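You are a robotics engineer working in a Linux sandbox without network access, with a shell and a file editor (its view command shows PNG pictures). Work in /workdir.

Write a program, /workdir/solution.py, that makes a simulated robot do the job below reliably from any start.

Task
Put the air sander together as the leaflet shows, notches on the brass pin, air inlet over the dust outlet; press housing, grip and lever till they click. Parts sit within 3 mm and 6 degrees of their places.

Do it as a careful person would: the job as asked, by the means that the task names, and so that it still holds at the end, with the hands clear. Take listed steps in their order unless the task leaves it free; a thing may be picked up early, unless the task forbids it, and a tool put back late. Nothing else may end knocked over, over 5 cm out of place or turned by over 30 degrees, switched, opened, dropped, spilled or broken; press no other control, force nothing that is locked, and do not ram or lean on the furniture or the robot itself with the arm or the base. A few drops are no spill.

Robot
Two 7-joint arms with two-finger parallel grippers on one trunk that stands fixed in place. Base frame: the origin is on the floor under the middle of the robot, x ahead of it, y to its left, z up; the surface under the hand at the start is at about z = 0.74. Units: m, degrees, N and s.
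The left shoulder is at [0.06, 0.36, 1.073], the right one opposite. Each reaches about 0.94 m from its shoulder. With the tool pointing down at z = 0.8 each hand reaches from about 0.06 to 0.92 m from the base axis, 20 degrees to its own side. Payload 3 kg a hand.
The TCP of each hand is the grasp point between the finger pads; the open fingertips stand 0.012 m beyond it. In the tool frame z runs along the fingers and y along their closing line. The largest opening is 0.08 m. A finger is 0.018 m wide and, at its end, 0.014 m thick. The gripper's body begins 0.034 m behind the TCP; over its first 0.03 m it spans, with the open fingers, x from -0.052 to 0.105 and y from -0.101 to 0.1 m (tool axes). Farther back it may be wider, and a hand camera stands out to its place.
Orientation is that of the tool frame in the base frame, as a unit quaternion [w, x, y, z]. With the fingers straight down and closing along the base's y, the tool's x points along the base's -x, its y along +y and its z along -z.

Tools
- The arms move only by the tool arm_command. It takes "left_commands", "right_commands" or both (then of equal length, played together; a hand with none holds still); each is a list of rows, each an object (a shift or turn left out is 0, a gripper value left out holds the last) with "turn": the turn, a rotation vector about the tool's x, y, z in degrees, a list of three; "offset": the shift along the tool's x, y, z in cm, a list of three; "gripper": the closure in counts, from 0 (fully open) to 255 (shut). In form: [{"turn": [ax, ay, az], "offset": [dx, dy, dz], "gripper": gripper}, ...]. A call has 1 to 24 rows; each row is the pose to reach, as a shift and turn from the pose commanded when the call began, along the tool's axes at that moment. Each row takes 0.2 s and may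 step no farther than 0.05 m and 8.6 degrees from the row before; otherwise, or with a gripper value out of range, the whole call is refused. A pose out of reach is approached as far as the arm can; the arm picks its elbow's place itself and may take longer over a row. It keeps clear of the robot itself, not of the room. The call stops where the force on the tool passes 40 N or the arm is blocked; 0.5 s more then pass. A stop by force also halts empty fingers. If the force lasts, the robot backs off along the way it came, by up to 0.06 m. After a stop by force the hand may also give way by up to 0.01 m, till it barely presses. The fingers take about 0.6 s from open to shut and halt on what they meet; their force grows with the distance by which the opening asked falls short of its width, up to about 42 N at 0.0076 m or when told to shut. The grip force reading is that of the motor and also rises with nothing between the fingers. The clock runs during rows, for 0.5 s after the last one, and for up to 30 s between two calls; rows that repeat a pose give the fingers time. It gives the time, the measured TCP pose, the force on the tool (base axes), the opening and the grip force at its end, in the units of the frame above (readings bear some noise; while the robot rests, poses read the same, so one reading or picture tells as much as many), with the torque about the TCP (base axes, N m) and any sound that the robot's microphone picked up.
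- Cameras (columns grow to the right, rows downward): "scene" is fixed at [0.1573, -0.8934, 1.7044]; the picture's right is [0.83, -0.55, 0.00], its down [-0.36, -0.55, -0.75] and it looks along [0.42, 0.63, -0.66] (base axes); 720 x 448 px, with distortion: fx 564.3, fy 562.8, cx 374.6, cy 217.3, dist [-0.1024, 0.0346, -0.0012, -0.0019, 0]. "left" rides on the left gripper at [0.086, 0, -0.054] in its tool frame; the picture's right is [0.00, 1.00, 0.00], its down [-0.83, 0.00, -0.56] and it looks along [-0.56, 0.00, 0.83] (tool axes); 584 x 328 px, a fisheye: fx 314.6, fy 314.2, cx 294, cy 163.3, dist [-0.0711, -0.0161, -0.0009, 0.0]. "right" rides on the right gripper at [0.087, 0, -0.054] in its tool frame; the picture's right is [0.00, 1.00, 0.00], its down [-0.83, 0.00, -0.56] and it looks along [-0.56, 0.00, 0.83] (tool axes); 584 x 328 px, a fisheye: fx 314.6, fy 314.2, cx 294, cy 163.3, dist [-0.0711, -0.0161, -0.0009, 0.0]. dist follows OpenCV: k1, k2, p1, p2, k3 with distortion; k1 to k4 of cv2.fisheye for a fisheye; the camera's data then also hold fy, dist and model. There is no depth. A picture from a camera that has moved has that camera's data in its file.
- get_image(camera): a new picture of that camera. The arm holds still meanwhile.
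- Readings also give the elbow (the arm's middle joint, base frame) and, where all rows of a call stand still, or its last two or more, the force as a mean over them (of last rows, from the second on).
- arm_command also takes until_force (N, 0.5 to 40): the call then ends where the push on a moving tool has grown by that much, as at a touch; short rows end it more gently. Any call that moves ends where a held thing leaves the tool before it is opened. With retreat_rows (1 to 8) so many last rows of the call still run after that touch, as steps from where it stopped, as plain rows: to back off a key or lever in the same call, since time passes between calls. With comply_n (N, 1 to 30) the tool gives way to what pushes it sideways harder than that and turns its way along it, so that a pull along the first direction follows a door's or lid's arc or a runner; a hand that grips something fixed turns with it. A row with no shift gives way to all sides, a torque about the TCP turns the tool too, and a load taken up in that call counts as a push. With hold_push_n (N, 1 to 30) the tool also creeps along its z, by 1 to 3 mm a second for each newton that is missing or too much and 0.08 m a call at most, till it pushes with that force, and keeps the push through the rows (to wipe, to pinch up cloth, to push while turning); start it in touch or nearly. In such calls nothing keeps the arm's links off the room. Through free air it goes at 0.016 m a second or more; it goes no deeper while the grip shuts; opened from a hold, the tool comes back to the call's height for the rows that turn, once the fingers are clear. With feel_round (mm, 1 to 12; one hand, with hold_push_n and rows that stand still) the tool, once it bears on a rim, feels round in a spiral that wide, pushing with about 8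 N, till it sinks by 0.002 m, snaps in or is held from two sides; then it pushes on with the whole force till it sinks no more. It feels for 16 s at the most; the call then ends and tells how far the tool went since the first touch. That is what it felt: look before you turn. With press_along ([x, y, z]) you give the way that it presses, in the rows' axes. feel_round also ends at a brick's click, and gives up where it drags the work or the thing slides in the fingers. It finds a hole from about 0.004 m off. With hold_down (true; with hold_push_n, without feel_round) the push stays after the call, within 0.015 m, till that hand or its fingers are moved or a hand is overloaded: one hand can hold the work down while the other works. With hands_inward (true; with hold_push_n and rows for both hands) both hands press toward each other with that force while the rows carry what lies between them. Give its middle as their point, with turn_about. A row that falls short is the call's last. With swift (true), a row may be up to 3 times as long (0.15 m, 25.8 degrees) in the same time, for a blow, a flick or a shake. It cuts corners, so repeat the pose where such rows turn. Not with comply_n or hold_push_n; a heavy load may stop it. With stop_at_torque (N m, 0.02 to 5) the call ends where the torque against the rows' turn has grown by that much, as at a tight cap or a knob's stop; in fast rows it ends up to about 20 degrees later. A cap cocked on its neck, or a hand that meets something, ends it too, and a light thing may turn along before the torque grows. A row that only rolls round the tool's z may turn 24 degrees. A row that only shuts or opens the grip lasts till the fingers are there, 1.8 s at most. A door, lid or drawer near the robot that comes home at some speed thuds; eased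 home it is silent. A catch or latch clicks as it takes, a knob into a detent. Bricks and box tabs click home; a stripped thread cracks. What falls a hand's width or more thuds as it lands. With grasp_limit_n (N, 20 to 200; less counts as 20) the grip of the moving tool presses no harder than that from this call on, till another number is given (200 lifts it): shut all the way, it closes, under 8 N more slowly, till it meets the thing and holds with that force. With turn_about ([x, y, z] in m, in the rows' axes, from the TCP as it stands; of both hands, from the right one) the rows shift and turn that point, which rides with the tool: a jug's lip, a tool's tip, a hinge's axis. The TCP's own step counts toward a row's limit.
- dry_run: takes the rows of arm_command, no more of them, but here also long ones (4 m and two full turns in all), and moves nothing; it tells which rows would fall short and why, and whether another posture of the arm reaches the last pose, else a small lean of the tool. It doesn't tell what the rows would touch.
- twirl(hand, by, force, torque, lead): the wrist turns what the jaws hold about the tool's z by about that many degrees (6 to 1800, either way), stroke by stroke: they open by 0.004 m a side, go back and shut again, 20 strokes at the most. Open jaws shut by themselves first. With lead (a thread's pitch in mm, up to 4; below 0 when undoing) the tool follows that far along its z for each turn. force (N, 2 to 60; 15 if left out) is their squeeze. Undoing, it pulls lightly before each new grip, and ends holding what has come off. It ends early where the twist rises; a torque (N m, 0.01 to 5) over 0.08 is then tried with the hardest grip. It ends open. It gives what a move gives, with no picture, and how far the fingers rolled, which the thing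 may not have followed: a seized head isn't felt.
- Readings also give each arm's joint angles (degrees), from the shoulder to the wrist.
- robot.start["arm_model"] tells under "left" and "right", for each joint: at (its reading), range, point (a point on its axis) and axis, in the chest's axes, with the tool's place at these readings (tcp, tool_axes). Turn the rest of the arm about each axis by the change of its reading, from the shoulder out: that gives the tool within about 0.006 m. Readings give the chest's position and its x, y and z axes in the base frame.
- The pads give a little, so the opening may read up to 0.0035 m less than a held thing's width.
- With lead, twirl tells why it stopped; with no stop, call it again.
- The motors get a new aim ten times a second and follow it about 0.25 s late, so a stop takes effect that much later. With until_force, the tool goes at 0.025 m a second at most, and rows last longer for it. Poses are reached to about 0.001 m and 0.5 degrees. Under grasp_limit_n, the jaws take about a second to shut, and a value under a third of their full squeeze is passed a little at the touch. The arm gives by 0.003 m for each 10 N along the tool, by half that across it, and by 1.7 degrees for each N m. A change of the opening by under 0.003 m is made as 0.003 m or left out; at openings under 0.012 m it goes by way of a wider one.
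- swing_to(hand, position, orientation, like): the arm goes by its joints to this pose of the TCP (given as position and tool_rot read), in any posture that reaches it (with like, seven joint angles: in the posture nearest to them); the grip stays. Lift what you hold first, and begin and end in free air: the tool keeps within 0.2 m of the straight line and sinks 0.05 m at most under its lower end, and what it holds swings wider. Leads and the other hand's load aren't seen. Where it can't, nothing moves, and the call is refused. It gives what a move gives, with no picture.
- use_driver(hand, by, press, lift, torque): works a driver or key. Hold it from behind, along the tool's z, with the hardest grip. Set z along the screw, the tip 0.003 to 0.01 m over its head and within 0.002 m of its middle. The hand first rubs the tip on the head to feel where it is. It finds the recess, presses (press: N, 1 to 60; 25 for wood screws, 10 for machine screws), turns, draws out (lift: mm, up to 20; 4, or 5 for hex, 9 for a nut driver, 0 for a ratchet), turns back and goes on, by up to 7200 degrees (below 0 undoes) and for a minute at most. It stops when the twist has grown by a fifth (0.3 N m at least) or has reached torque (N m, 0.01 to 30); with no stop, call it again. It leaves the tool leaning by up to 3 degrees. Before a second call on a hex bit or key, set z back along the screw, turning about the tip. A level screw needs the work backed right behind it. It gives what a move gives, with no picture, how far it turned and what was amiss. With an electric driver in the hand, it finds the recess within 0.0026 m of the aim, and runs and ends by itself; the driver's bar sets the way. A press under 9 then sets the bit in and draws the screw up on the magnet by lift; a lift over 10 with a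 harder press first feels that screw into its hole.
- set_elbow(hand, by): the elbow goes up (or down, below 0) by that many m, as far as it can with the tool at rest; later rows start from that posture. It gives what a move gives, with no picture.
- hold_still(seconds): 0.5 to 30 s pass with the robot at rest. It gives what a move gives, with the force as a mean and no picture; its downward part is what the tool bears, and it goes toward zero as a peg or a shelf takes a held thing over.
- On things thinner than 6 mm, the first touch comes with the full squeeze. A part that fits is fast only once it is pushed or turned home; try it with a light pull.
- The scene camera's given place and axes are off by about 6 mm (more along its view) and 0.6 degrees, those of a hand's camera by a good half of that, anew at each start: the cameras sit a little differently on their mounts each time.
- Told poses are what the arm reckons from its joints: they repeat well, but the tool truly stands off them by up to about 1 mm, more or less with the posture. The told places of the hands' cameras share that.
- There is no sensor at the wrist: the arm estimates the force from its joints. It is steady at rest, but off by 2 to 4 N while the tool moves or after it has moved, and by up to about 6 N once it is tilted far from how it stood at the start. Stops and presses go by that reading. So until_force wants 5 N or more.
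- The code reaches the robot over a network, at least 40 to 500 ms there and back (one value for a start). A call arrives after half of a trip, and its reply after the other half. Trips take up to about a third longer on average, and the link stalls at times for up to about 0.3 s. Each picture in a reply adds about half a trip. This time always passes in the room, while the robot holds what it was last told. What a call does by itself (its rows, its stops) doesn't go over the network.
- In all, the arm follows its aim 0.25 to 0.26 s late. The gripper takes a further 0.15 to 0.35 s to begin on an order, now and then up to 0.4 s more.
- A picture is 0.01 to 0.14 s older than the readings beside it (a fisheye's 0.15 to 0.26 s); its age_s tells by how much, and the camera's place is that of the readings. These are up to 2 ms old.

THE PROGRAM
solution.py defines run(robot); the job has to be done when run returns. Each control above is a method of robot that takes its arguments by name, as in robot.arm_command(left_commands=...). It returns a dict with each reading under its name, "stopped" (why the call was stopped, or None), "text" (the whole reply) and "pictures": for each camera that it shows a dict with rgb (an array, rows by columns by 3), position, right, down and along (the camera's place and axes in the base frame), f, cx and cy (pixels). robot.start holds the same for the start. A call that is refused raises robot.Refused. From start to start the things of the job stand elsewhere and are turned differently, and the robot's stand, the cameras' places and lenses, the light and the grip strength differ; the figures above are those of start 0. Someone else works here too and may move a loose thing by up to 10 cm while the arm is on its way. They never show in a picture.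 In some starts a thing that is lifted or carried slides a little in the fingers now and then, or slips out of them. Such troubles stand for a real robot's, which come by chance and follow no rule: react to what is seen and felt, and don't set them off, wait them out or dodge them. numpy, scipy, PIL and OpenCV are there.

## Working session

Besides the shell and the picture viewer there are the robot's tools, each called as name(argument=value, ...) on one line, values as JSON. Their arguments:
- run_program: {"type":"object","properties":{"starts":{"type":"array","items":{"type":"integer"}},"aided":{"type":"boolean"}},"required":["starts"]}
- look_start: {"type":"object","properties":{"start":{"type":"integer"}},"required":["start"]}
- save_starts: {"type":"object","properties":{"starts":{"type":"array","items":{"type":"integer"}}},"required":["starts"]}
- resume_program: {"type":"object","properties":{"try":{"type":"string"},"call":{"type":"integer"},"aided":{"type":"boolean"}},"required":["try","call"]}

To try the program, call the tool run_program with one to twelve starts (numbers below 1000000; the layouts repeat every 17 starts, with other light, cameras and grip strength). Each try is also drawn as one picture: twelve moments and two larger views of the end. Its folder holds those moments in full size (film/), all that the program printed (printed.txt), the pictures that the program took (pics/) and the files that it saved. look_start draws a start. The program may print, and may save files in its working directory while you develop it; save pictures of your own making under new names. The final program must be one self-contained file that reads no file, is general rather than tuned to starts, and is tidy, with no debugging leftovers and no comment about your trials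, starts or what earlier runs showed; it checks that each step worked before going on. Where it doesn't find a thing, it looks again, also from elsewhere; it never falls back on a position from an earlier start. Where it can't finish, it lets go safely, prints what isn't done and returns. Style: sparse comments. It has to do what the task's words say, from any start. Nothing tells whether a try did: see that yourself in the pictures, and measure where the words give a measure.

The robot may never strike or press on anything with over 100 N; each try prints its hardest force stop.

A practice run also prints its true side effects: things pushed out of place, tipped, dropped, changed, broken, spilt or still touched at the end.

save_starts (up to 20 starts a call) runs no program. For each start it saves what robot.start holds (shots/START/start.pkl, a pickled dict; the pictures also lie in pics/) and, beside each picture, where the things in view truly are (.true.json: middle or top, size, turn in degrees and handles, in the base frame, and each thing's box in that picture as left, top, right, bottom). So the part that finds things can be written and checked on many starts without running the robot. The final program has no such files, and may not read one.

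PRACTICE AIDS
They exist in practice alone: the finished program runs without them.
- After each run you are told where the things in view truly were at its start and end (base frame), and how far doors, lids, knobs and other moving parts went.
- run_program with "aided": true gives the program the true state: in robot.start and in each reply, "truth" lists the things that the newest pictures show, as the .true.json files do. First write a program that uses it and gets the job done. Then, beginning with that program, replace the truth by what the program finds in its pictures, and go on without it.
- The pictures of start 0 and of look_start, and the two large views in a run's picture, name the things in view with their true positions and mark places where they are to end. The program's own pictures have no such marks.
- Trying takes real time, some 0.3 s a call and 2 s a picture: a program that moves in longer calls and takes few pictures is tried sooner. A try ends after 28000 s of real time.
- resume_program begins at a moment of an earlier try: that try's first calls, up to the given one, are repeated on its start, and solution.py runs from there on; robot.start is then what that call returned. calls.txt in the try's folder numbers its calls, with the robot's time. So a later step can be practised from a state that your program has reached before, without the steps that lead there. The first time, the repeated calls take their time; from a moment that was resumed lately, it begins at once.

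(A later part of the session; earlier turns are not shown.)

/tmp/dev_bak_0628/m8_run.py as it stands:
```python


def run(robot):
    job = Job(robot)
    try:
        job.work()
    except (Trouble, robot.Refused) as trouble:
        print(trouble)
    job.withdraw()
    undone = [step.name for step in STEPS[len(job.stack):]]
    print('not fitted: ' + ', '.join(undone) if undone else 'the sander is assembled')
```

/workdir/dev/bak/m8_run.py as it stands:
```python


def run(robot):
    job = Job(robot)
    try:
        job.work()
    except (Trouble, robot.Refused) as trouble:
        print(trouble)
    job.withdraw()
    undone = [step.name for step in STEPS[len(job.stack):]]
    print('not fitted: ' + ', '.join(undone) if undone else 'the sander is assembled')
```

```bash
cd /workdir/dev; cat m7_job.py | sed -n 430,860p; cat m8_run.py
```

```text
        def reach(option):
            arm, grip = option
            return arm.strain(thing.pose @ grip.pick) if headroom(thing.pose @ grip.pick, grip.opening) > 0 else math.inf

        def room(option):
            (arm, grip), hand = option, thing.pose @ option[1].pick
            return crowding(min(clearance(hand, grip.opening, points, grip.width if snug else None), arm.wrist_gap(hand, points)))

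        def onward(option):
            arm, grip = option
            if step is None:
                return misfit(thing.kind, grip)
            placing = self.base @ step.seat @ turn(grip.twirl) @ inverse(grip.held)
            return arm.strain(placing) + crowding(clearance(placing, 80, self.furniture))

        option, cost = cheapest(itertools.product(self.arms, grips), lambda option: option[1].cost + 1.5 * option[0].parked,
                                reach, onward, room, lambda option: sequel(option[1]))
        return option and (option[0], option[1]._replace(cost=cost))

    def way_to_take(self, thing, step, without=()):
        """The arm and grip that bring a part nearer to its seat, or None."""
        if thing.rough:
            return self.best_grip(thing, pinches(thing.kind, thing.pose), without=without, sequel=partial(righting_cost, thing.kind))
        return self.best_grip(thing, grips_to_fit(step, self.pocket_of(thing) is not None), step, without)

    def make_way(self, thing, step):
        """Moves what is in the way of a part, or else the part, to where the hand has room."""
        shifting = list(pinches(thing.kind, thing.pose))
        others = sorted((other for other in self.loose if other is not thing and not self.on_stand(other)),
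                        key=lambda other: apart(other.pose, thing.pose) - HEIGHTS[other.kind] * MM)[:3]
        way = self.best_grip(thing, shifting)
        if way is None:
            thing.put_off += 1
            for count, other in itertools.product((1, 3), others):
                without = (other, *others[1:count])
                if self.best_grip(thing, shifting, without=without):
                    break
            else:
                if thing.put_off > 1:
                    self.survey()
                raise Trouble(f'the {thing.kind} cannot be reached')
            if not self.inspect(other):
                return
            thing = other
            way = self.best_grip(thing, pinches(thing.kind, thing.pose))
            if way is None:
                raise Trouble(f'the {thing.kind} cannot be moved out of the way')
        self.pick(thing, *way)
        self.put_aside(way[0])

    def hardship(self, stand, step):
        """How hard the vanes on the stand would be to take if it stood in this pose."""
        present, total = self.stand, 0.0
        self.move_stand(stand)
        for thing in filter(self.on_stand, self.loose):
            way = self.way_to_take(thing, step)
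            total += min(way[1].cost, 40) if way else 40 if self.best_grip(thing, vane_pinches()) else 80
        self.move_stand(present)
        return total

    def draw_stand(self, step):
        """Slides the vane stand a little toward the robot if that gives the hand room; tells whether it did."""
        toward = -math.copysign(1, self.stand[0, 1])
        beside = self.loose_solids(list(filter(self.on_stand, self.loose))) + self.sander_solids()
        x, y, _ = carry(inverse(self.stand), np.vstack([self.furniture, *beside])).T / MM
        room = min([32 - self.drawn, *(toward * y[(np.abs(x) < 108) & (toward * y > 0)] - 28)])
        distance = min([0, *np.arange(room, 6, -6)],
                       key=lambda mm: self.hardship(self.stand @ shift(0, toward * mm * MM), step) + 10 * (mm > 0) + mm / 10)
        stand = Thing('stand', self.stand)
        way = self.best_grip(stand, stand_pinches())
        if not distance or way is None:
            return False
        arm, grip = way
        held = self.grasp(stand, arm, grip)
        self.drawn += distance
        arm.glide(shift(*stand.pose[:3, 1] * toward * distance * MM) @ arm.aim, 3, until_force=15)
        pose = arm.pose @ held
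        self.move_stand(on_table('stand', pose[:2, 3], heading(pose)))
        arm.let_go(grip.opening)
        return True

    def grasp(self, thing, arm, grip):
        """Closes the fingers on a thing after a last look at it; gives its pose in the hand."""
        kind = thing.kind
        self.travel(arm, thing.pose @ grip.pick @ shift(z=55 * MM), grip.opening)
        view = arm.look()
        if thing.askew or not self.on_sander(thing.pose):
            pose, share = settle(kind, thing.pose, view, 6 if kind == 'vane' else 3, rough=thing.rough)
            if share < (0.45 if thing.askew else 0.55) or apart(pose, thing.pose) > 7 * MM:
                arm.snags.append(arm.aim)
                thing.in_doubt = True
                raise Trouble(f'the {kind} is not where it was')
            thing.pose = pose if self.pocket_of(thing) is None else vane_foot(pose, view)
        else:
            seat = inverse(self.base) @ thing.pose
            if not self.locate_base(view, solids_of(kind, thing.pose)):
                arm.snags.append(arm.aim)
                self.find_base(arm)
                raise Trouble('the base is not where it was')
            thing.pose = self.base @ seat
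        hand = thing.pose @ grip.pick
        # For a vane that lies flat the fingertips go down till they touch.
        flat = kind == 'vane' and abs(grip.pick[1, 2]) > 0.7
        arm.snags.append(hand)
        arm.move(hand @ shift(z=26 * MM), 10)
        arm.home_in(hand @ shift(z=20 * MM), (0.4, 0.4))
        left = arm.lower(hand @ shift(z=-2.5 * MM * flat), 1.0 if flat else 2.5, 7, hand[:3, 2])
        if left > (4.5 if flat else 1.5 if kind == 'vane' else 3):
            raise Trouble(f'the hand met something on its way to the {kind}')
        held = inverse(arm.pose) @ hand @ grip.held
        held[1, 3] = grip.held[1, 3]
        self.close_on(arm, kind, grip)
        arm.snags.pop()
        return held

    def close_on(self, arm, kind, grip):
        # The palm grip is soft, so it gets only a light squeeze, and time to spring back.
        for opening in (54, 54) if kind == 'grip' else (0,):
            arm.set_opening(opening)
        if arm.squeeze < 1.5 or abs(arm.opening / MM - grip.width) > {'vane': 1.2, 'grip': 6.0}.get(kind, 3.0):
            arm.set_opening(grip.opening)
            raise Trouble(f'the fingers missed the {kind}')
        for each in self.arms:
            each.clicked = False

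    def pick(self, thing, arm, grip):
        arm.load = Load(thing.kind, self.grasp(thing, arm, grip), grip)
        if thing in self.loose:
            self.loose.remove(thing)
        if thing.kind != 'vane' and not thing.rough:
            arm.load.learn(arm.look())
        arm.move(raised(arm.aim, 60) if self.on_sander(thing.pose) else arm.aim @ shift(z=40 * MM), 6)

    def put_aside(self, arm):
        """Sets what the hand holds down on open mat, where it is easy to take again."""
        kind, held, points = arm.load.kind, arm.load.held, self.obstacles()
        step = next(step for step in STEPS[len(self.stack):] if step.kind == kind)
        rest = setting_down(kind, held, arm.load.width + 24)
        radius = np.linalg.norm(carry(rest, SKINS[kind])[:, :2], axis=1).max()
        tall = points[points[:, 2] > TABLE + 40 * MM]

        def site(spot):
            room = (np.linalg.norm(points[:, :2] - spot, axis=1).min() - radius) / MM
            far = np.linalg.norm(tall[:, :2] - spot, axis=1).min() / MM
            outlying = (max(0, np.linalg.norm(spot - SHOULDERS[arm.side][:2]) - 0.65) + max(0, 0.42 - spot[0])
                        + max(0, abs(spot[1]) - 0.45))
            return (max(0, 200 - far) / 15 + max(0, 80 - room) / 15 + np.linalg.norm(spot - arm.aim[:2, 3]) / 0.1 + 30 * outlying
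                    if room > 30 else math.inf)

        def lying(hand):
            pose = hand @ held
            if slant(kind, pose) < 15 and kind != 'vane':
                pose = on_table(kind, pose[:2, 3], heading(pose @ turned_over(kind) if pose[2, 2] < 0 else pose))
            return Thing(kind, pose, in_doubt=kind in TWO_FACED, staged=True)

        options = [(cost, shift(*spot) @ turn(yaw) @ rest @ inverse(held))
                   for spot, cost in itertools.islice(by_cost(self.spots, site), 60) for yaw in range(0, 360, 45)]
        ranked = by_cost(options, lambda option: option[0],
                         lambda option: max(arm.strain(option[1]), arm.strain(option[1] @ shift(z=55 * MM))),
                         lambda option: crowding(min(clearance(option[1], 80, points), arm.wrist_gap(option[1], points)) - 10))
        hands = [hand for (_, hand), _ in itertools.islice(ranked, 10)]
        if not hands:
            raise Trouble(f'there is no room to put the {kind} down')
        hand = next((hand for hand in hands if self.way_to_take(lying(hand), step)), hands[0])
        self.travel(arm, raised(hand, 15))
        arm.lower(raised(hand, -5), 1.0, 6)
        self.loose.append(lying(hand))
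        arm.let_go(arm.load.width + 24)

    def hand_over(self, giver, step):
        """Passes a part in mid-air to the other hand, which takes it the right way up; gives that hand and its grip."""
        taker, load = next(arm for arm in self.arms if arm is not giver), giver.load

        def meeting(grip):
            hands = {giver: inverse(load.held), taker: grip.pick}
            return cheapest(meeting_poses(*(hands[arm] for arm in self.arms)),
                            lambda pose: sum((lean(pose @ hand) / 60) ** 4 for hand in hands.values()),
                            lambda pose: sum(arm.strain(pose @ hand) for arm, hand in hands.items()),
                            lambda pose: sum(arm.strain(pose @ hand @ shift(z=0.11)) for arm, hand in hands.items()))

        def onward(grip):
            return taker.strain(self.base @ step.seat @ turn(grip.twirl) @ inverse(grip.held)) if load.kind == 'vane' else 0

        grip, _ = way_to_pass(load.kind, load.grip, onward, lambda grip: meeting(grip)[1] / 4)
        if grip is None:
            raise Trouble(f'the {load.kind} cannot be passed on')
        self.travel(giver, meeting(grip)[0] @ inverse(load.held))
        hand = giver.pose @ load.held @ grip.pick
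        self.cross(taker, hand @ shift(z=110 * MM))
        leaving = taker
        try:
            taker.move(hand @ shift(z=100 * MM), 15, grip.opening)
            taker.snags.append(hand)
            taker.move(hand @ shift(z=40 * MM), 15)
            taker.home_in(hand @ shift(z=30 * MM), (0.4, 0.4))
            if taker.lower(hand, 1.5, 7, hand[:3, 2]) > 2:
                raise Trouble(f'the hands met in passing the {load.kind}')
            held = frame(grip.held[:3, :3], place_of(inverse(taker.pose) @ hand @ grip.held))
            held[1, 3] = grip.held[1, 3]
            self.close_on(taker, load.kind, grip)
            taker.snags.pop()
            taker.load, giver.load, leaving = Load(load.kind, held, grip), None, giver
            giver.set_opening(load.width + 10)
        finally:
            leaving.move(leaving.aim @ shift(z=110 * MM), 10)
        return taker, grip

    def aim_point(self, arm, step, twirl):
        """Where the held part has to go, from a view taken just above the sander."""
        load = arm.load
        # A lever that points at the camera hides what is below it.
        asides = (70, -70, 70, -70) if step.kind == 'lever' and load.held[0, 0] > 0 else (0, 0, 50, -50)
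        for aside in asides:
            above = raised(self.base @ step.seat @ turn(twirl) @ inverse(load.held), step.entry + 45) @ shift(0, aside * MM)
            if not reaches(arm.side, above) or clearance(above, 80, self.furniture) < 2:
                continue
            self.travel(arm, above)
            view = arm.look()
            load.follow(view)
            hidden = load.solids(view.hand)
            if not self.locate_base(view, hidden):
                self.find_base(arm)
            elif step.kind not in CARRIERS or self.refit(CARRIERS[step.kind], view, hidden):
                return self.seat_of(step) @ turn(twirl)
        raise Trouble(f'the seat of the {step.name} is out of sight or out of reach')

    def index_of(self, kind):
        return next(index for index, step in enumerate(STEPS) if step.kind == kind)

    def seat_of(self, step):
        if step.kind not in CARRIERS:
            return self.base @ step.seat
        index = self.index_of(CARRIERS[step.kind])
        return self.base @ self.stack[index][1] @ inverse(STEPS[index].seat) @ step.seat

    def refit(self, kind, view, hidden=()):
        """Measures a fitted part anew; tells whether it could be seen."""
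        index = self.index_of(kind)
        hidden = [*hidden, *(self.posts(75) if kind == 'rotor' else ())]
        pose, share = fit(EDGES[kind], self.base @ self.stack[index][1], [view], (1, 1, 0, 0, 0, 3), (4, 3, 2), hidden)
        if share > 0.5:
            self.stack[index] = (kind, inverse(self.base) @ pose)
        return share > 0.5

    def align_rotor(self, arm):
        """Turns the rotor back to its place by the held vane, which is engaged in it."""
        index = self.index_of('rotor')
        yaw = heading(self.stack[index][1])
        if abs(yaw) > 3:
            arm.glide(self.base @ turn(-yaw) @ inverse(self.base) @ arm.aim, 1, until_force=10)
            self.stack[index] = ('rotor', STEPS[index].seat)

    def align_cylinder(self):
        """Pinches the cylinder, which can swing about the pin, into line with the end plates."""
        step = STEPS[self.index_of('cylinder')]
        cylinder = Thing(step.kind, self.seat_of(step))
        way = self.best_grip(cylinder, [grip for grip in grips_to_fit(step) if abs(wrap(heading(grip.pick), 180)) < 35])
        if way is not None:
            arm, grip = way
            self.grasp(cylinder, arm, grip)
            arm.let_go(grip.opening)

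    def insert(self, arm, step, twirl):
        """Lowers the held part onto its seat; where it catches, aims anew a little to the side."""
        if step.kind == 'vane':
            tolerance, force, offsets = (0.5, 0.12), 7, [(0, 0), (0.3, 0), (0.9, 0.35), (-0.6, -0.35)]
        else:
            tolerance, force, offsets = (0.25, 0.25), 13, [(0, 0), (0, 0), (0, 0.8), (0, -0.8), (0.8, 0), (-0.8, 0)]
        for x, y in offsets:
            hand = self.aim_point(arm, step, twirl) @ turn(-twirl) @ shift(x * MM, y * MM) @ turn(twirl) @ inverse(arm.load.held)
            if apart(arm.aim, hand) > 20 * MM:
                arm.move(raised(hand, step.entry + 45), 20)
            arm.move(raised(hand, step.entry + 9), 10)
            arm.home_in(raised(hand, step.entry + 2), tolerance)
            left = arm.lower(raised(hand, step.release), 1.0 if step.entry < 30 else 1.5, force) + step.release
            if left < (step.release + 3 if step.kind == 'vane' else max(step.proud, step.release + 2.5)):
                if step.kind == 'vane':
                    self.align_rotor(arm)
                return arm.let_go(arm.load.width + 12)
            arm.move(raised(arm.aim, step.entry + 6 - left), 4)
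            if not arm.load.steady:
                break
        raise Trouble(f'the {step.name} does not go on')

    def on_axis(self, step, view):
        """The pose in which a view shows this step's part on its seat or above it, or None."""
        if step.kind == 'vane':
            self.refit('rotor', view)
            return self.seat_of(step) if in_slot(view, self.seat_of(step), self.posts(75)) else None
        shape, seat = partial(fitted_edges, step.kind, not self.stack), self.seat_of(step)
        yaws = {'rotor': range(-36, 36, 6), 'housing': range(-20, 21, 5)}.get(step.kind, (0,))
        turns = [turn(yaw) for yaw in yaws]
        if step.kind == 'bearing':
            turns += [turn(yaw, tilt) @ turn(-yaw) for tilt in (10, 20) for yaw in range(0, 360, 30)]
        shifts = np.mgrid[-1:2, -1:2, 0:step.entry + 3].reshape(3, -1).T * MM
        hidden = [] if step.kind in PRESSED else self.posts(min(PIN_TOP, step.seat[2, 3] / MM + HEIGHTS[step.kind]))
        scores = np.array([contrast(view, shape, seat @ way, shifts, hidden) - lean(way) / 400 for way in turns])
        which, where = np.unravel_index((scores - 0.05 * (shifts[:, 2] > 2 * MM)).argmax(), scores.shape)
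        tilt = 0.5 if shifts[where, 2] < 3 * MM and lean(turns[which]) < 1 else 4
        pose, share = fit(shape, shift(*shifts[where]) @ seat @ turns[which], [view], (0.6, 0.6, 3, tilt, tilt, 3),
                          (6, 4, 3, 2), hidden)
        return pose if share > (0.45 if step.kind == 'bearing' else 0.62) and pose[2, 3] > seat[2, 3] - 2.5 * MM else None

    def examine(self, step):
        """The pose of this step's part if it is on the sander, from up to three views."""
        near = [arm for arm in self.arms if apart(arm.aim, self.seat_of(step)) < 30 * MM and lean(arm.aim) < 10
                and 60 * MM < arm.aim[2, 3] - self.seat_of(step)[2, 3] < 0.14]
        others = self.views_of(place_of(self.seat_of(step)), 90 + HEIGHTS[step.kind], tried=[arm.aim for arm in near])
        for arm, view in itertools.islice(itertools.chain(((arm, arm.look()) for arm in near), others), 3):
            if not self.locate_base(view):
                self.find_base(arm)
            elif (pose := self.on_axis(step, view)) is not None:
                return pose
        return None

    def is_on(self, step, pose):
        off = inverse(self.seat_of(step)) @ pose
        turned = abs(heading(off)) > 3 and step.kind in ('rotor', 'housing')
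        return off[2, 3] < (step.proud + (step.kind in PRESSED)) * MM and not turned

    def press(self, step):
        """Presses a part home with the fingertips; on the bearing they straddle the shaft."""
        top = shift(*carry(self.seat_of(step), UP * (HEIGHTS[step.kind] + 12) * MM))
        options = [(arm, top @ turn(yaw)) for arm in self.arms for yaw in (heading(arm.aim), *range(0, 360, 45))]
        arm, top = min(options, key=lambda option: option[0].strain(option[1]) + 2 * option[0].parked
                       + angle_between(option[0].aim, option[1]) / 45 + crowding(clearance(option[1], 12, self.furniture)))
        self.travel(arm, raised(top, 25), 13 if step.kind == 'bearing' else 0)

        def home():
            return left < 2.4 if step.kind == 'bearing' else left < 3.2 and any(each.clicked for each in self.arms)

        left = arm.lower(raised(top, -4), 1.5, 6) - 4
        for force in (26, 36) if step.kind == 'bearing' else (18, 28, 36):
            if left < step.proud + 2 and not home():
                left = arm.lower(raised(top, -15), 1.0, force) - 15
        arm.move(raised(top, 45), 10)
        if not home():
            self.jams += left > 2.4 and step.kind != 'bearing'
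            raise Trouble(f'the {step.name} has not gone home')

    def advance(self, step):
        """Does the next thing that this step needs; tells whether its part is now fitted."""
        pose = self.examine(step) if self.brought else None
        self.brought = pose is not None
        if self.brought and self.jams > 1:
            self.jams = 0
            self.make_way(Thing(step.kind, pose), step)
            return False
        if self.brought and self.is_on(step, pose):
            if step.kind in PRESSED:
                self.press(step)
            self.stack.append((step.kind, step.seat))
            return True
        thing = Thing(step.kind, pose) if self.brought else self.find(step.kind)
        way = self.way_to_take(thing, step)
        if step.kind == 'vane' and (way is None or way[1].cost > 15) and self.on_stand(thing) and self.draw_stand(step):
            return False
        if way is None:
            self.make_way(thing, step)
            return False
        arm, grip = way
        if step.kind == 'housing' and not (self.brought or thing.rough):
            self.align_cylinder()
        self.pick(thing, arm, grip)
        if thing.rough:
            if not rights_itself(step.kind, grip):
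                arm, grip = self.hand_over(arm, step)
            if step.kind != 'vane':
                self.put_aside(arm)
                return False
        self.brought, self.last_seen = True, place_of(self.base)
        self.insert(arm, step, grip.twirl)
        return False

    def prepare(self):
        views = self.survey()
        if self.base is None:
            raise Trouble('the base cannot be found')
        for arm in self.arms:
            if not arm.mounting.any():
                self.calibrate(arm)
        self.last_seen = place_of(self.base)
        self.map_bench(views)
        return True

    def empty_hands(self):
        for arm in self.arms:
            if arm.load:
                self.put_aside(arm)

    def persist(self, action, tries):
        """Repeats an action, from whatever state the last try left, until it tells that it is done."""
        self.brought, self.jams, self.duds, searched = False, 0, [], False
        for _ in range(tries):
            try:
                self.empty_hands()
                if action():
                    return
            except Missing:
                if searched:
                    raise
                self.brought, self.last_seen, self.duds, searched = True, place_of(self.base), [], True
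            except Dropped as trouble:
                print(trouble)
                self.brought, self.last_seen = apart(shift(*trouble.place), self.base) < 0.12, trouble.place
            except SETBACKS as trouble:
                print(trouble)
        raise Trouble('it has not worked after many tries')

    def work(self):
        self.persist(self.prepare, 4)
        for step in STEPS:
            self.persist(partial(self.advance, step), 20)

    def withdraw(self):
        """Sets down whatever is held and takes the hands clear."""
        for action in (self.empty_hands, *(partial(self.park, arm) for arm in self.arms)):
            for _ in range(2):
                try:
                    action()
                    break
                except SETBACKS as trouble:
                    print(trouble)


def run(robot):
    job = Job(robot)
    try:
        job.work()
    except Trouble as trouble:
        print(trouble)
    job.withdraw()
    undone = [step.name for step in STEPS[len(job.stack):]]
    print('not fitted: ' + ', '.join(undone) if undone else 'the sander is assembled')
```

```bash
cd /workdir/dev; cat m1_geom.py m2_view.py
```

```text
"""Assembles the air sander in the leaflet's order, guided by the two hand cameras."""
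import heapq
import itertools
import math
import re
from collections import namedtuple
from contextlib import suppress
from functools import lru_cache, partial

import cv2
import numpy as np
from scipy import ndimage
from scipy.spatial import ConvexHull
from scipy.spatial.transform import Rotation

MM = 0.001
HANDS = ('left', 'right')
UP = np.array([0.0, 0.0, 1.0])


class Trouble(Exception):
    """A step did not work as planned."""


class Missing(Trouble):
    """A part is nowhere to be seen."""


class FellShort(Trouble):
    """An arm did not get all the way to its aim."""


class Dropped(Trouble):
    def __init__(self, kind, place):
        super().__init__(f'the {kind} has slipped out of the fingers')
        self.place = place


# A picture that cannot be evaluated is a reason to try again, like any other trouble.
SETBACKS = (Trouble, ArithmeticError, ValueError, IndexError, cv2.error)


# ---------------------------------------------------------------- poses (4 x 4 matrices)

def wrap(angle, period=360.0):
    return (angle + period / 2) % period - period / 2


def frame(rotation, position=(0, 0, 0)):
    pose = np.eye(4)
    pose[:3, :3] = rotation
    pose[:3, 3] = position
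    return pose


def shift(x=0.0, y=0.0, z=0.0):
    return frame(np.eye(3), (x, y, z))


def turn(yaw=0.0, pitch=0.0, roll=0.0):
    return frame(Rotation.from_euler('ZYX', [yaw, pitch, roll], degrees=True).as_matrix())


def nudge(six):
    return frame(Rotation.from_rotvec(six[3:6]).as_matrix(), six[:3])


def inverse(pose):
    return frame(pose[:3, :3].T, -pose[:3, :3].T @ pose[:3, 3])


def carry(pose, points):
    return np.asarray(points) @ pose[:3, :3].T + pose[:3, 3]


def place_of(pose):
    return pose[:3, 3].copy()


def heading(pose):
    return math.degrees(math.atan2(pose[1, 0] - pose[0, 1], pose[0, 0] + pose[1, 1]))


def lean(pose):
    return math.degrees(math.acos(np.clip(pose[2, 2], -1, 1)))


def angle_between(a, b):
    return math.degrees(Rotation.from_matrix(a[:3, :3].T @ b[:3, :3]).magnitude())


def apart(a, b):
    return float(np.linalg.norm(a[:2, 3] - b[:2, 3]))


def unit(vectors):
    return vectors / (np.linalg.norm(vectors, axis=-1, keepdims=True) + 1e-12)


# A hand's frame is its tool frame flipped by DOWN: z points up the fingers, x away from the camera.
DOWN = frame(np.diag([-1.0, 1.0, -1.0]))


def ring(radius, z, count=48, x=0.0):
    """A level circle given in mm, as points in m."""
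    a = np.arange(count) * 2 * np.pi / count
    return np.stack([x + radius * np.cos(a), radius * np.sin(a), np.full(count, z)], 1) * MM


def lathe(*profile):
    return np.vstack([ring(radius, z) for radius, z in profile])


def block(xs, ys, zs):
    return np.array([[x, y, z] for x in xs for y in ys for z in zs]) * MM


def pipe(radius, start, end, count=24):
    start, end = np.array(start, float), np.array(end, float)
    axis = unit(end - start)
    u = unit(np.cross([0, 1, 0], axis))
    a = np.arange(count)[:, None] * 2 * np.pi / count
    rim = radius * (np.cos(a) * u + np.sin(a) * np.cross(axis, u))
    return np.vstack([start + rim, end + rim]) * MM


def skin(solid, step=5 * MM):
    """Points spread over the surface of a convex solid."""
    planes = ConvexHull(solid).equations
    axes = [np.linspace(low, high, 2 + int((high - low) / step)) for low, high in zip(solid.min(0), solid.max(0))]
    grid = np.stack(np.meshgrid(*axes), -1).reshape(-1, 3)
    heights = grid @ planes[:, :3].T + planes[:, 3]
    surface = grid - heights.max(1)[:, None] * planes[heights.argmax(1), :3]
    return np.vstack([solid[::1 + len(solid) // 60], surface[np.abs(heights.max(1)) < 0.45 * step]])


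def by_cost(options, *costs):
    """Yields (option, sum of its costs), the least first; a later cost is worked out only once it matters."""
    options = list(options)
    queue = [(0.0, 0, index) for index in range(len(options))]
    while queue:
        total, stage, index = heapq.heappop(queue)
        if stage == len(costs):
            yield options[index], total
        elif (total := total + costs[stage](options[index])) < math.inf:
            heapq.heappush(queue, (total, stage + 1, index))


def cheapest(options, *costs):
    return next(by_cost(options, *costs), (None, math.inf))

# ---------------------------------------------------------------- pictures

MOUNT = DOWN @ shift(0.0865, 0, -0.054) @ turn(90, 0, -34.2)
MAT = np.array([98.0, 142.0, 114.0])


def finger_solids(opening):
    """Convex pieces of both fingers in the hand's frame."""
    solids = []
    for side in (-1, 1):
        inner = opening / 2 / MM
        tip = block((-9, 9), side * (inner + np.array([0, 16])), (8, -12))
        root = block((-11, 11), side * (inner + np.array([14, 36])), (34,))
        solids += [tip, np.vstack([tip[0::2], root])]
    return solids


def colour_classes(image):
    soft = cv2.GaussianBlur(image, (0, 0), 0.7) + 8
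    red, blue = np.log(soft[..., 0] / soft[..., 1]), np.log(soft[..., 2] / soft[..., 1])
    light = soft.mean(2) - 8
    classes = {
        'mat': (np.abs(red + 0.37) < 0.16) & (np.abs(blue + 0.23) < 0.13) & (light > 52),
        'yellow': (blue < -0.6) & (np.abs(red - 0.2) < 0.35) & (light > 42),
        'black': (light < 45) & (red > -0.2) & (blue > -0.15),
        'shade': (light < 48) & (red < -0.2) & (blue < -0.03),
        'grey': (np.abs(red) < 0.18) & (np.abs(blue) < 0.14) & (light > 45),
        'rim': (np.abs(red) < 0.26) & (np.abs(blue) < 0.16) & (light > 28),
        'cream': (np.abs(red - 0.04) < 0.17) & (blue < -0.04) & (blue > -0.35) & (light > 130),
        'white': (np.abs(red) < 0.2) & (np.abs(blue) < 0.18) & (light > 115),
        'wood': (np.abs(red - 0.25) < 0.17) & (np.abs(blue + 0.38) < 0.2) & (light > 50),
        'red': (red > 0.45) & (light > 25),
        'teal': (red < -0.66) & (np.abs(blue - 0.04) < 0.2),
        'blue': (red < -0.2) & (blue > 0.28),
    }
    return dict(classes, ground=classes['mat'] | classes['blue'], dull=classes['shade'] | classes['rim'],
                plain=~classes['white'] & ~classes['wood'])


class View:
    """A hand camera's picture, colour-balanced on the bench mat."""

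    def __init__(self, picture, tcp, opening, mounting):
        self.lens = picture
        self.mounting = mounting
        self.opening = opening
        axes = np.stack([picture['right'], picture['down'], picture['along']], 1)
        self.hand = frame(Rotation.from_matrix(axes).as_matrix() @ MOUNT[:3, :3].T, tcp)
        image = np.asarray(picture['rgb'], np.float32)
        r, g, b = cv2.blur(image, (5, 5))[::4, ::4].reshape(-1, 3).T
        mat = (g > 1.2 * r) & (g < 2.1 * r) & (g > 1.02 * b) & (g > 45)
        if mat.sum() > 200:
            image = image * (MAT / [np.median(c[mat]) for c in (r, g, b)]).astype(np.float32)
        self.image = image
        self.colours = colour_classes(image)
        self.clear = self.unhidden([carry(self.hand, s) for s in finger_solids(opening)])

    @property
    def camera(self):
        return self.hand @ MOUNT @ nudge(self.mounting)

    def pixels(self, rays):
        lens = self.lens
        radius = np.hypot(rays[..., 0], rays[..., 1]) + 1e-12
        angle = np.minimum(np.arctan2(radius, rays[..., 2]), 1.35)
        bent = angle * np.polyval([*lens['dist'][3::-1], 1.0], angle ** 2) / radius
        return np.stack([lens['f'] * bent * rays[..., 0] + lens['cx'],
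                         lens['fy'] * bent * rays[..., 1] + lens['cy']], -1)

    def project(self, points):
        return self.pixels(carry(inverse(self.camera), points))

    def unhidden(self, solids, within=None):
        """Mask of the pixels that none of these convex solids covers."""
        height, width = self.image.shape[:2]
        if within is None:
            rows, columns = np.mgrid[:height, :width]
            lit = np.hypot(columns - self.lens['cx'], rows - self.lens['cy']) < 0.92 * self.lens['f']
            within = np.pad(lit[3:-3, 3:-3], 3)
        covered = np.zeros((height, width), np.uint8)
        for solid in solids:
            hull = cv2.convexHull(np.round(self.project(solid)).astype(np.int32))
            cv2.fillConvexPoly(covered, hull, 1)
        return within & (cv2.dilate(covered, np.ones((5, 5), np.uint8)) == 0)

    def share(self, colour, points, hidden=()):
        """The share of these points that show a colour; not a number where most of them are out of sight."""
        pixels = self.project(points)
        seen = in_mask(self.unhidden(hidden, self.clear), pixels)
        return in_mask(self.colours[colour], pixels)[seen].mean() if seen.mean() > 0.6 else math.nan


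def sample(image, pixels, how=cv2.INTER_LINEAR):
    grid = pixels.reshape(-1, pixels.shape[-2], 2).astype(np.float32)
    values = cv2.remap(image, grid[..., 0], grid[..., 1], how)
    return values.reshape(pixels.shape[:-1] + image.shape[2:])


def in_mask(mask, pixels):
    return sample(mask.astype(np.uint8), pixels, cv2.INTER_NEAREST) > 0


# ---------------------------------------------------------------- model edges
# An edge sample is a row: point, tangent, outward direction, and a cue. The cue weighs
# red, green and blue so that it drops from the inside of the edge to the outside;
# its last entry is 1 where only the hue counts.

GREY = (1.0, -2.0, 1.0, 1)
RED = (0.5, -0.3, -0.2, 1)
YELLOW = (0.5, 0.0, -0.5, 1)
TEAL = (-0.7, -0.2, 0.9, 1)
BLUE = (-0.2, -0.8, 1.0, 1)
BRIGHT = (0.3, 0.4, 0.3, 0)
DARK = (-0.3, -0.4, -0.3, 0)
CREAM = (0.6, 0.2, 0.0, 0)
NOT_YELLOW = (-0.6, -0.4, 0.0, 0)
STEEL = (1.2, -0.9, 0.8, 0)
PALE = (0.0, 0.5, 0.4, 0)


def cue_value(colours, cues):
    level = 100 / (colours.mean(-1) + 25)
    return (colours * cues[..., :3]).sum(-1) * np.where(cues[..., 3] > 0, level, 1)


def edge_rows(points, tangents, outward, cue):
    return np.hstack([points, *(np.broadcast_to(a, (len(points), np.shape(a)[-1])) for a in (tangents, outward, cue))])


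def circle_edge(radius, z, cue, x=0.0, inward=False, count=72):
    outward = ring(1 / MM, 0, count)
    return edge_rows(ring(radius, z, count, x), np.cross(UP, outward), -outward if inward else outward, cue)


def line_edge(start, end, outward, cue, count):
    start, end = np.array(start) * MM, np.array(end) * MM
    points = start + (np.arange(count)[:, None] + 0.5) / count * (end - start)
    return edge_rows(points, unit(end - start), np.array(outward, float), cue)


def moved(pose, edges):
    rotation = pose[:3, :3].T
    return np.hstack([carry(pose, edges[:, :3]), edges[:, 3:6] @ rotation, edges[:, 6:9] @ rotation, edges[:, 9:]])


def placed(shape, pose):
    """A shape that lies in this pose within the frame."""
    return lambda eye: moved(pose, shape(carry(inverse(pose), eye)))


def outline(solids, eye, cue, spacing=1.5):
    """The silhouette of a union of convex solids, seen from the eye."""
    ahead = unit(np.vstack(solids).mean(0) - eye)
    across = unit(np.cross(ahead, [0.3, 0.5, 0.1]))
    axes = np.stack([across, np.cross(ahead, across)], 1)

    def flat(points):
        return (points - eye) @ axes / ((points - eye) @ ahead)[:, None]

    hulls = []
    for solid in solids:
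        corners = solid[cv2.convexHull((flat(solid) * 1000).astype(np.float32), returnPoints=False)[:, 0]]
        side = unit(np.roll(flat(corners), -1, 0) - flat(corners))
        hulls.append((corners, flat(corners), np.stack([side[:, 1], -side[:, 0]], 1)))
    rows = []
    for index, (corners, _, normals) in enumerate(hulls):
        sides = np.roll(corners, -1, 0) - corners
        counts = np.maximum(1, np.round(np.linalg.norm(sides, axis=1) / (spacing * MM))).astype(int)
        which = np.repeat(np.arange(len(corners)), counts)
        along = np.concatenate([(np.arange(n) + 0.5) / n for n in counts])
        points = corners[which] + along[:, None] * sides[which]
        keep = np.ones(len(points), bool)
        for other, (_, flat_corners, other_normals) in enumerate(hulls):
            if other != index:
                beyond = flat(points) + 0.008 * normals[which]
                keep &= ((beyond[:, None] - flat_corners) * other_normals).sum(2).max(1) > 0
        rows.append(edge_rows(points, unit(sides[which]), normals[which] @ axes.T, cue)[keep])
    return np.vstack(rows)


# ---------------------------------------------------------------- fitting a model to pictures

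def lay_over(view, shape, pose, clear):
    """The model's visible edge samples with their pixels and pixel normals."""
    to_camera = inverse(view.camera) @ pose
    edges = shape(place_of(inverse(to_camera)))
    seen = moved(to_camera, edges)
    pixels = view.pixels(seen[:, :3])
    tangents = unit(view.pixels(seen[:, :3] + 1e-4 * seen[:, 3:6]) - pixels)
    normals = np.stack([tangents[:, 1], -tangents[:, 0]], 1)
    normals *= np.sign(((view.pixels(seen[:, :3] + 1e-4 * seen[:, 6:9]) - pixels) * normals).sum(1))[:, None]
    keep = in_mask(clear, pixels) if len(pixels) else np.zeros(0, bool)
    return edges[keep], pixels[keep], normals[keep]


def trace(view, edges, pixels, normals, reach):
    """Finds each sample's edge along its normal; gives the found pixels and their weights."""
    steps = np.arange(-reach - 4, reach + 4.1, 0.5)
    line = pixels[:, None] + steps[:, None] * normals[:, None]
    tangents = normals[:, None, ::-1] * [1, -1]
    colours = sum(sample(view.image, line + k * tangents, cv2.INTER_CUBIC) for k in (-1.2, 0, 1.2)) / 3
    colours = np.maximum(colours, 0)

    def drop(values):
        return -2 * ndimage.gaussian_filter1d(values, 1.7, axis=1, order=1)

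    rows = np.arange(len(pixels))
    cued = drop(cue_value(colours, edges[:, None, 9:]))
    best = 8 + (cued * (1 - 0.4 * (steps / reach) ** 2))[:, 8:-8].argmax(1)
    weights = np.clip((cued[rows, best] - 1.5) / 6, 0, 1)
    # The edge itself lies where the two sides' colours mix fastest.
    smooth = ndimage.uniform_filter1d(colours, 3, axis=1)
    mixing = drop((colours * unit(smooth[rows, best - 5] - smooth[rows, best + 5])[:, None]).sum(2))
    for _ in range(3):
        here = mixing[rows, best]
        best = best + (mixing[rows, best + 1] > here) - (mixing[rows, best - 1] > here)
    before, peak, after = (mixing[rows, best + k] for k in (-1, 0, 1))
    offset = steps[best] + 0.25 * np.clip((before - after) / np.minimum(before - 2 * peak + after, -1e-6), -2, 2)
    return pixels + offset[:, None] * normals, weights


def solve(misses, start, sigma, weights, scale, rounds=4):
    """Robust Gauss-Newton on pixel misses, with a Gaussian pull of each parameter toward zero."""
    x = np.array(start, float)
    free = np.flatnonzero(sigma)
    pull = 1.0 / np.asarray(sigma, float)[free] ** 2
    for _ in range(rounds):
        miss = misses(x)
        slopes = np.stack([(misses(x + 1e-5 * np.eye(len(x))[k]) - miss) / 1e-5 for k in free], 1)
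        weight = 0.25 * weights / (1 + (miss / scale) ** 2)
        normal = slopes.T @ (slopes * weight[:, None]) + np.diag(pull)
        x[free] -= np.linalg.solve(normal, slopes.T @ (weight * miss) + pull * x[free])
    return x


def fit(shape, pose, views, sigma, reaches=(8, 5, 3, 2, 2), hidden=(), held=False):
    """Refines a pose (in the hand's frame if held); gives it and the share of its edges that are seen.

    sigma: how far it may be off along (mm) and about (degrees) its own axes; 0 fixes a value.
    """
    sigma = np.concatenate([np.array(sigma[:3]) * MM, np.radians(sigma[3:])])
    masks = [view.unhidden(hidden, view.clear) if len(hidden) else view.clear for view in views]
    anchors = [view.hand if held else np.eye(4) for view in views]
    x = np.zeros(6)
    for reach in reaches:
        marks = []
        for view, mask, anchor in zip(views, masks, anchors):
            edges, pixels, normals = lay_over(view, shape, anchor @ pose @ nudge(x), mask)
            if len(edges):
                marks.append((view, inverse(view.camera) @ anchor @ pose, edges[:, :3], normals,
                              *trace(view, edges, pixels, normals, reach)))
        if sum(len(mark[2]) for mark in marks) < 12:
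            return pose, 0.0

        def misses(x):
            return np.concatenate([((view.pixels(carry(to_camera @ nudge(x), points)) - found) * normals).sum(1)
                                   for view, to_camera, points, normals, found, _ in marks])

        weights = np.concatenate([mark[5] for mark in marks])
        x = solve(misses, x, sigma, weights, max(0.5, reach / 4))
    return pose @ nudge(x), float(np.mean((weights > 0.25) & (np.abs(misses(x)) < 1.2)))


def learn_edges(view, shape, held):
    """A held part's edges in the hand's frame, each set to where it shows in this view."""
    pose = view.hand @ held
    edges, pixels, normals = lay_over(view, shape, pose, view.clear)
    found, weights = trace(view, edges, pixels, normals, 2)
    off = ((found - pixels) * normals).sum(1)
    rate = ((view.project(carry(pose, edges[:, :3] + MM * edges[:, 6:9])) - pixels) * normals).sum(1)
    edges[:, :3] += (off / np.maximum(rate, 0.3) * MM)[:, None] * edges[:, 6:9]
    return moved(held, edges[(weights > 0.4) & (np.abs(off) < 2) & (rate > 0.3)])


def contrast(view, shape, pose, shifts=((0, 0, 0),), hidden=()):
    """How well the model's edges show when the pose is shifted by each of these (base axes)."""
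    mask = view.unhidden(hidden, view.clear) if len(hidden) else view.clear
    edges, _, normals = lay_over(view, shape, pose, mask)
    if len(edges) < 3:
        return np.zeros(len(shifts))
    pixels = view.project(carry(pose, edges[:, :3]) + np.asarray(shifts, float)[:, None])
    inside, outside = (cue_value(sample(view.image, pixels + k * normals), edges[:, 9:]) for k in (-1.5, 1.5))
    return np.tanh((inside - outside) / 25).mean(1)


def sweep(view, shape, pose, span, yaws=(0,), step=1.0, hidden=()):
    """The best of all poses within span mm of this one, turned by any of these yaws."""
    steps = np.arange(-span, span + step / 2, step) * MM
    shifts = np.array([[x, y, 0] for x in steps for y in steps])
    turned = [frame((turn(yaw) @ pose)[:3, :3], place_of(pose)) for yaw in yaws]
    scores = np.array([contrast(view, shape, candidate, shifts, hidden) for candidate in turned])
    which, where = np.unravel_index(scores.argmax(), scores.shape)
    return shift(*shifts[where]) @ turned[which]
```

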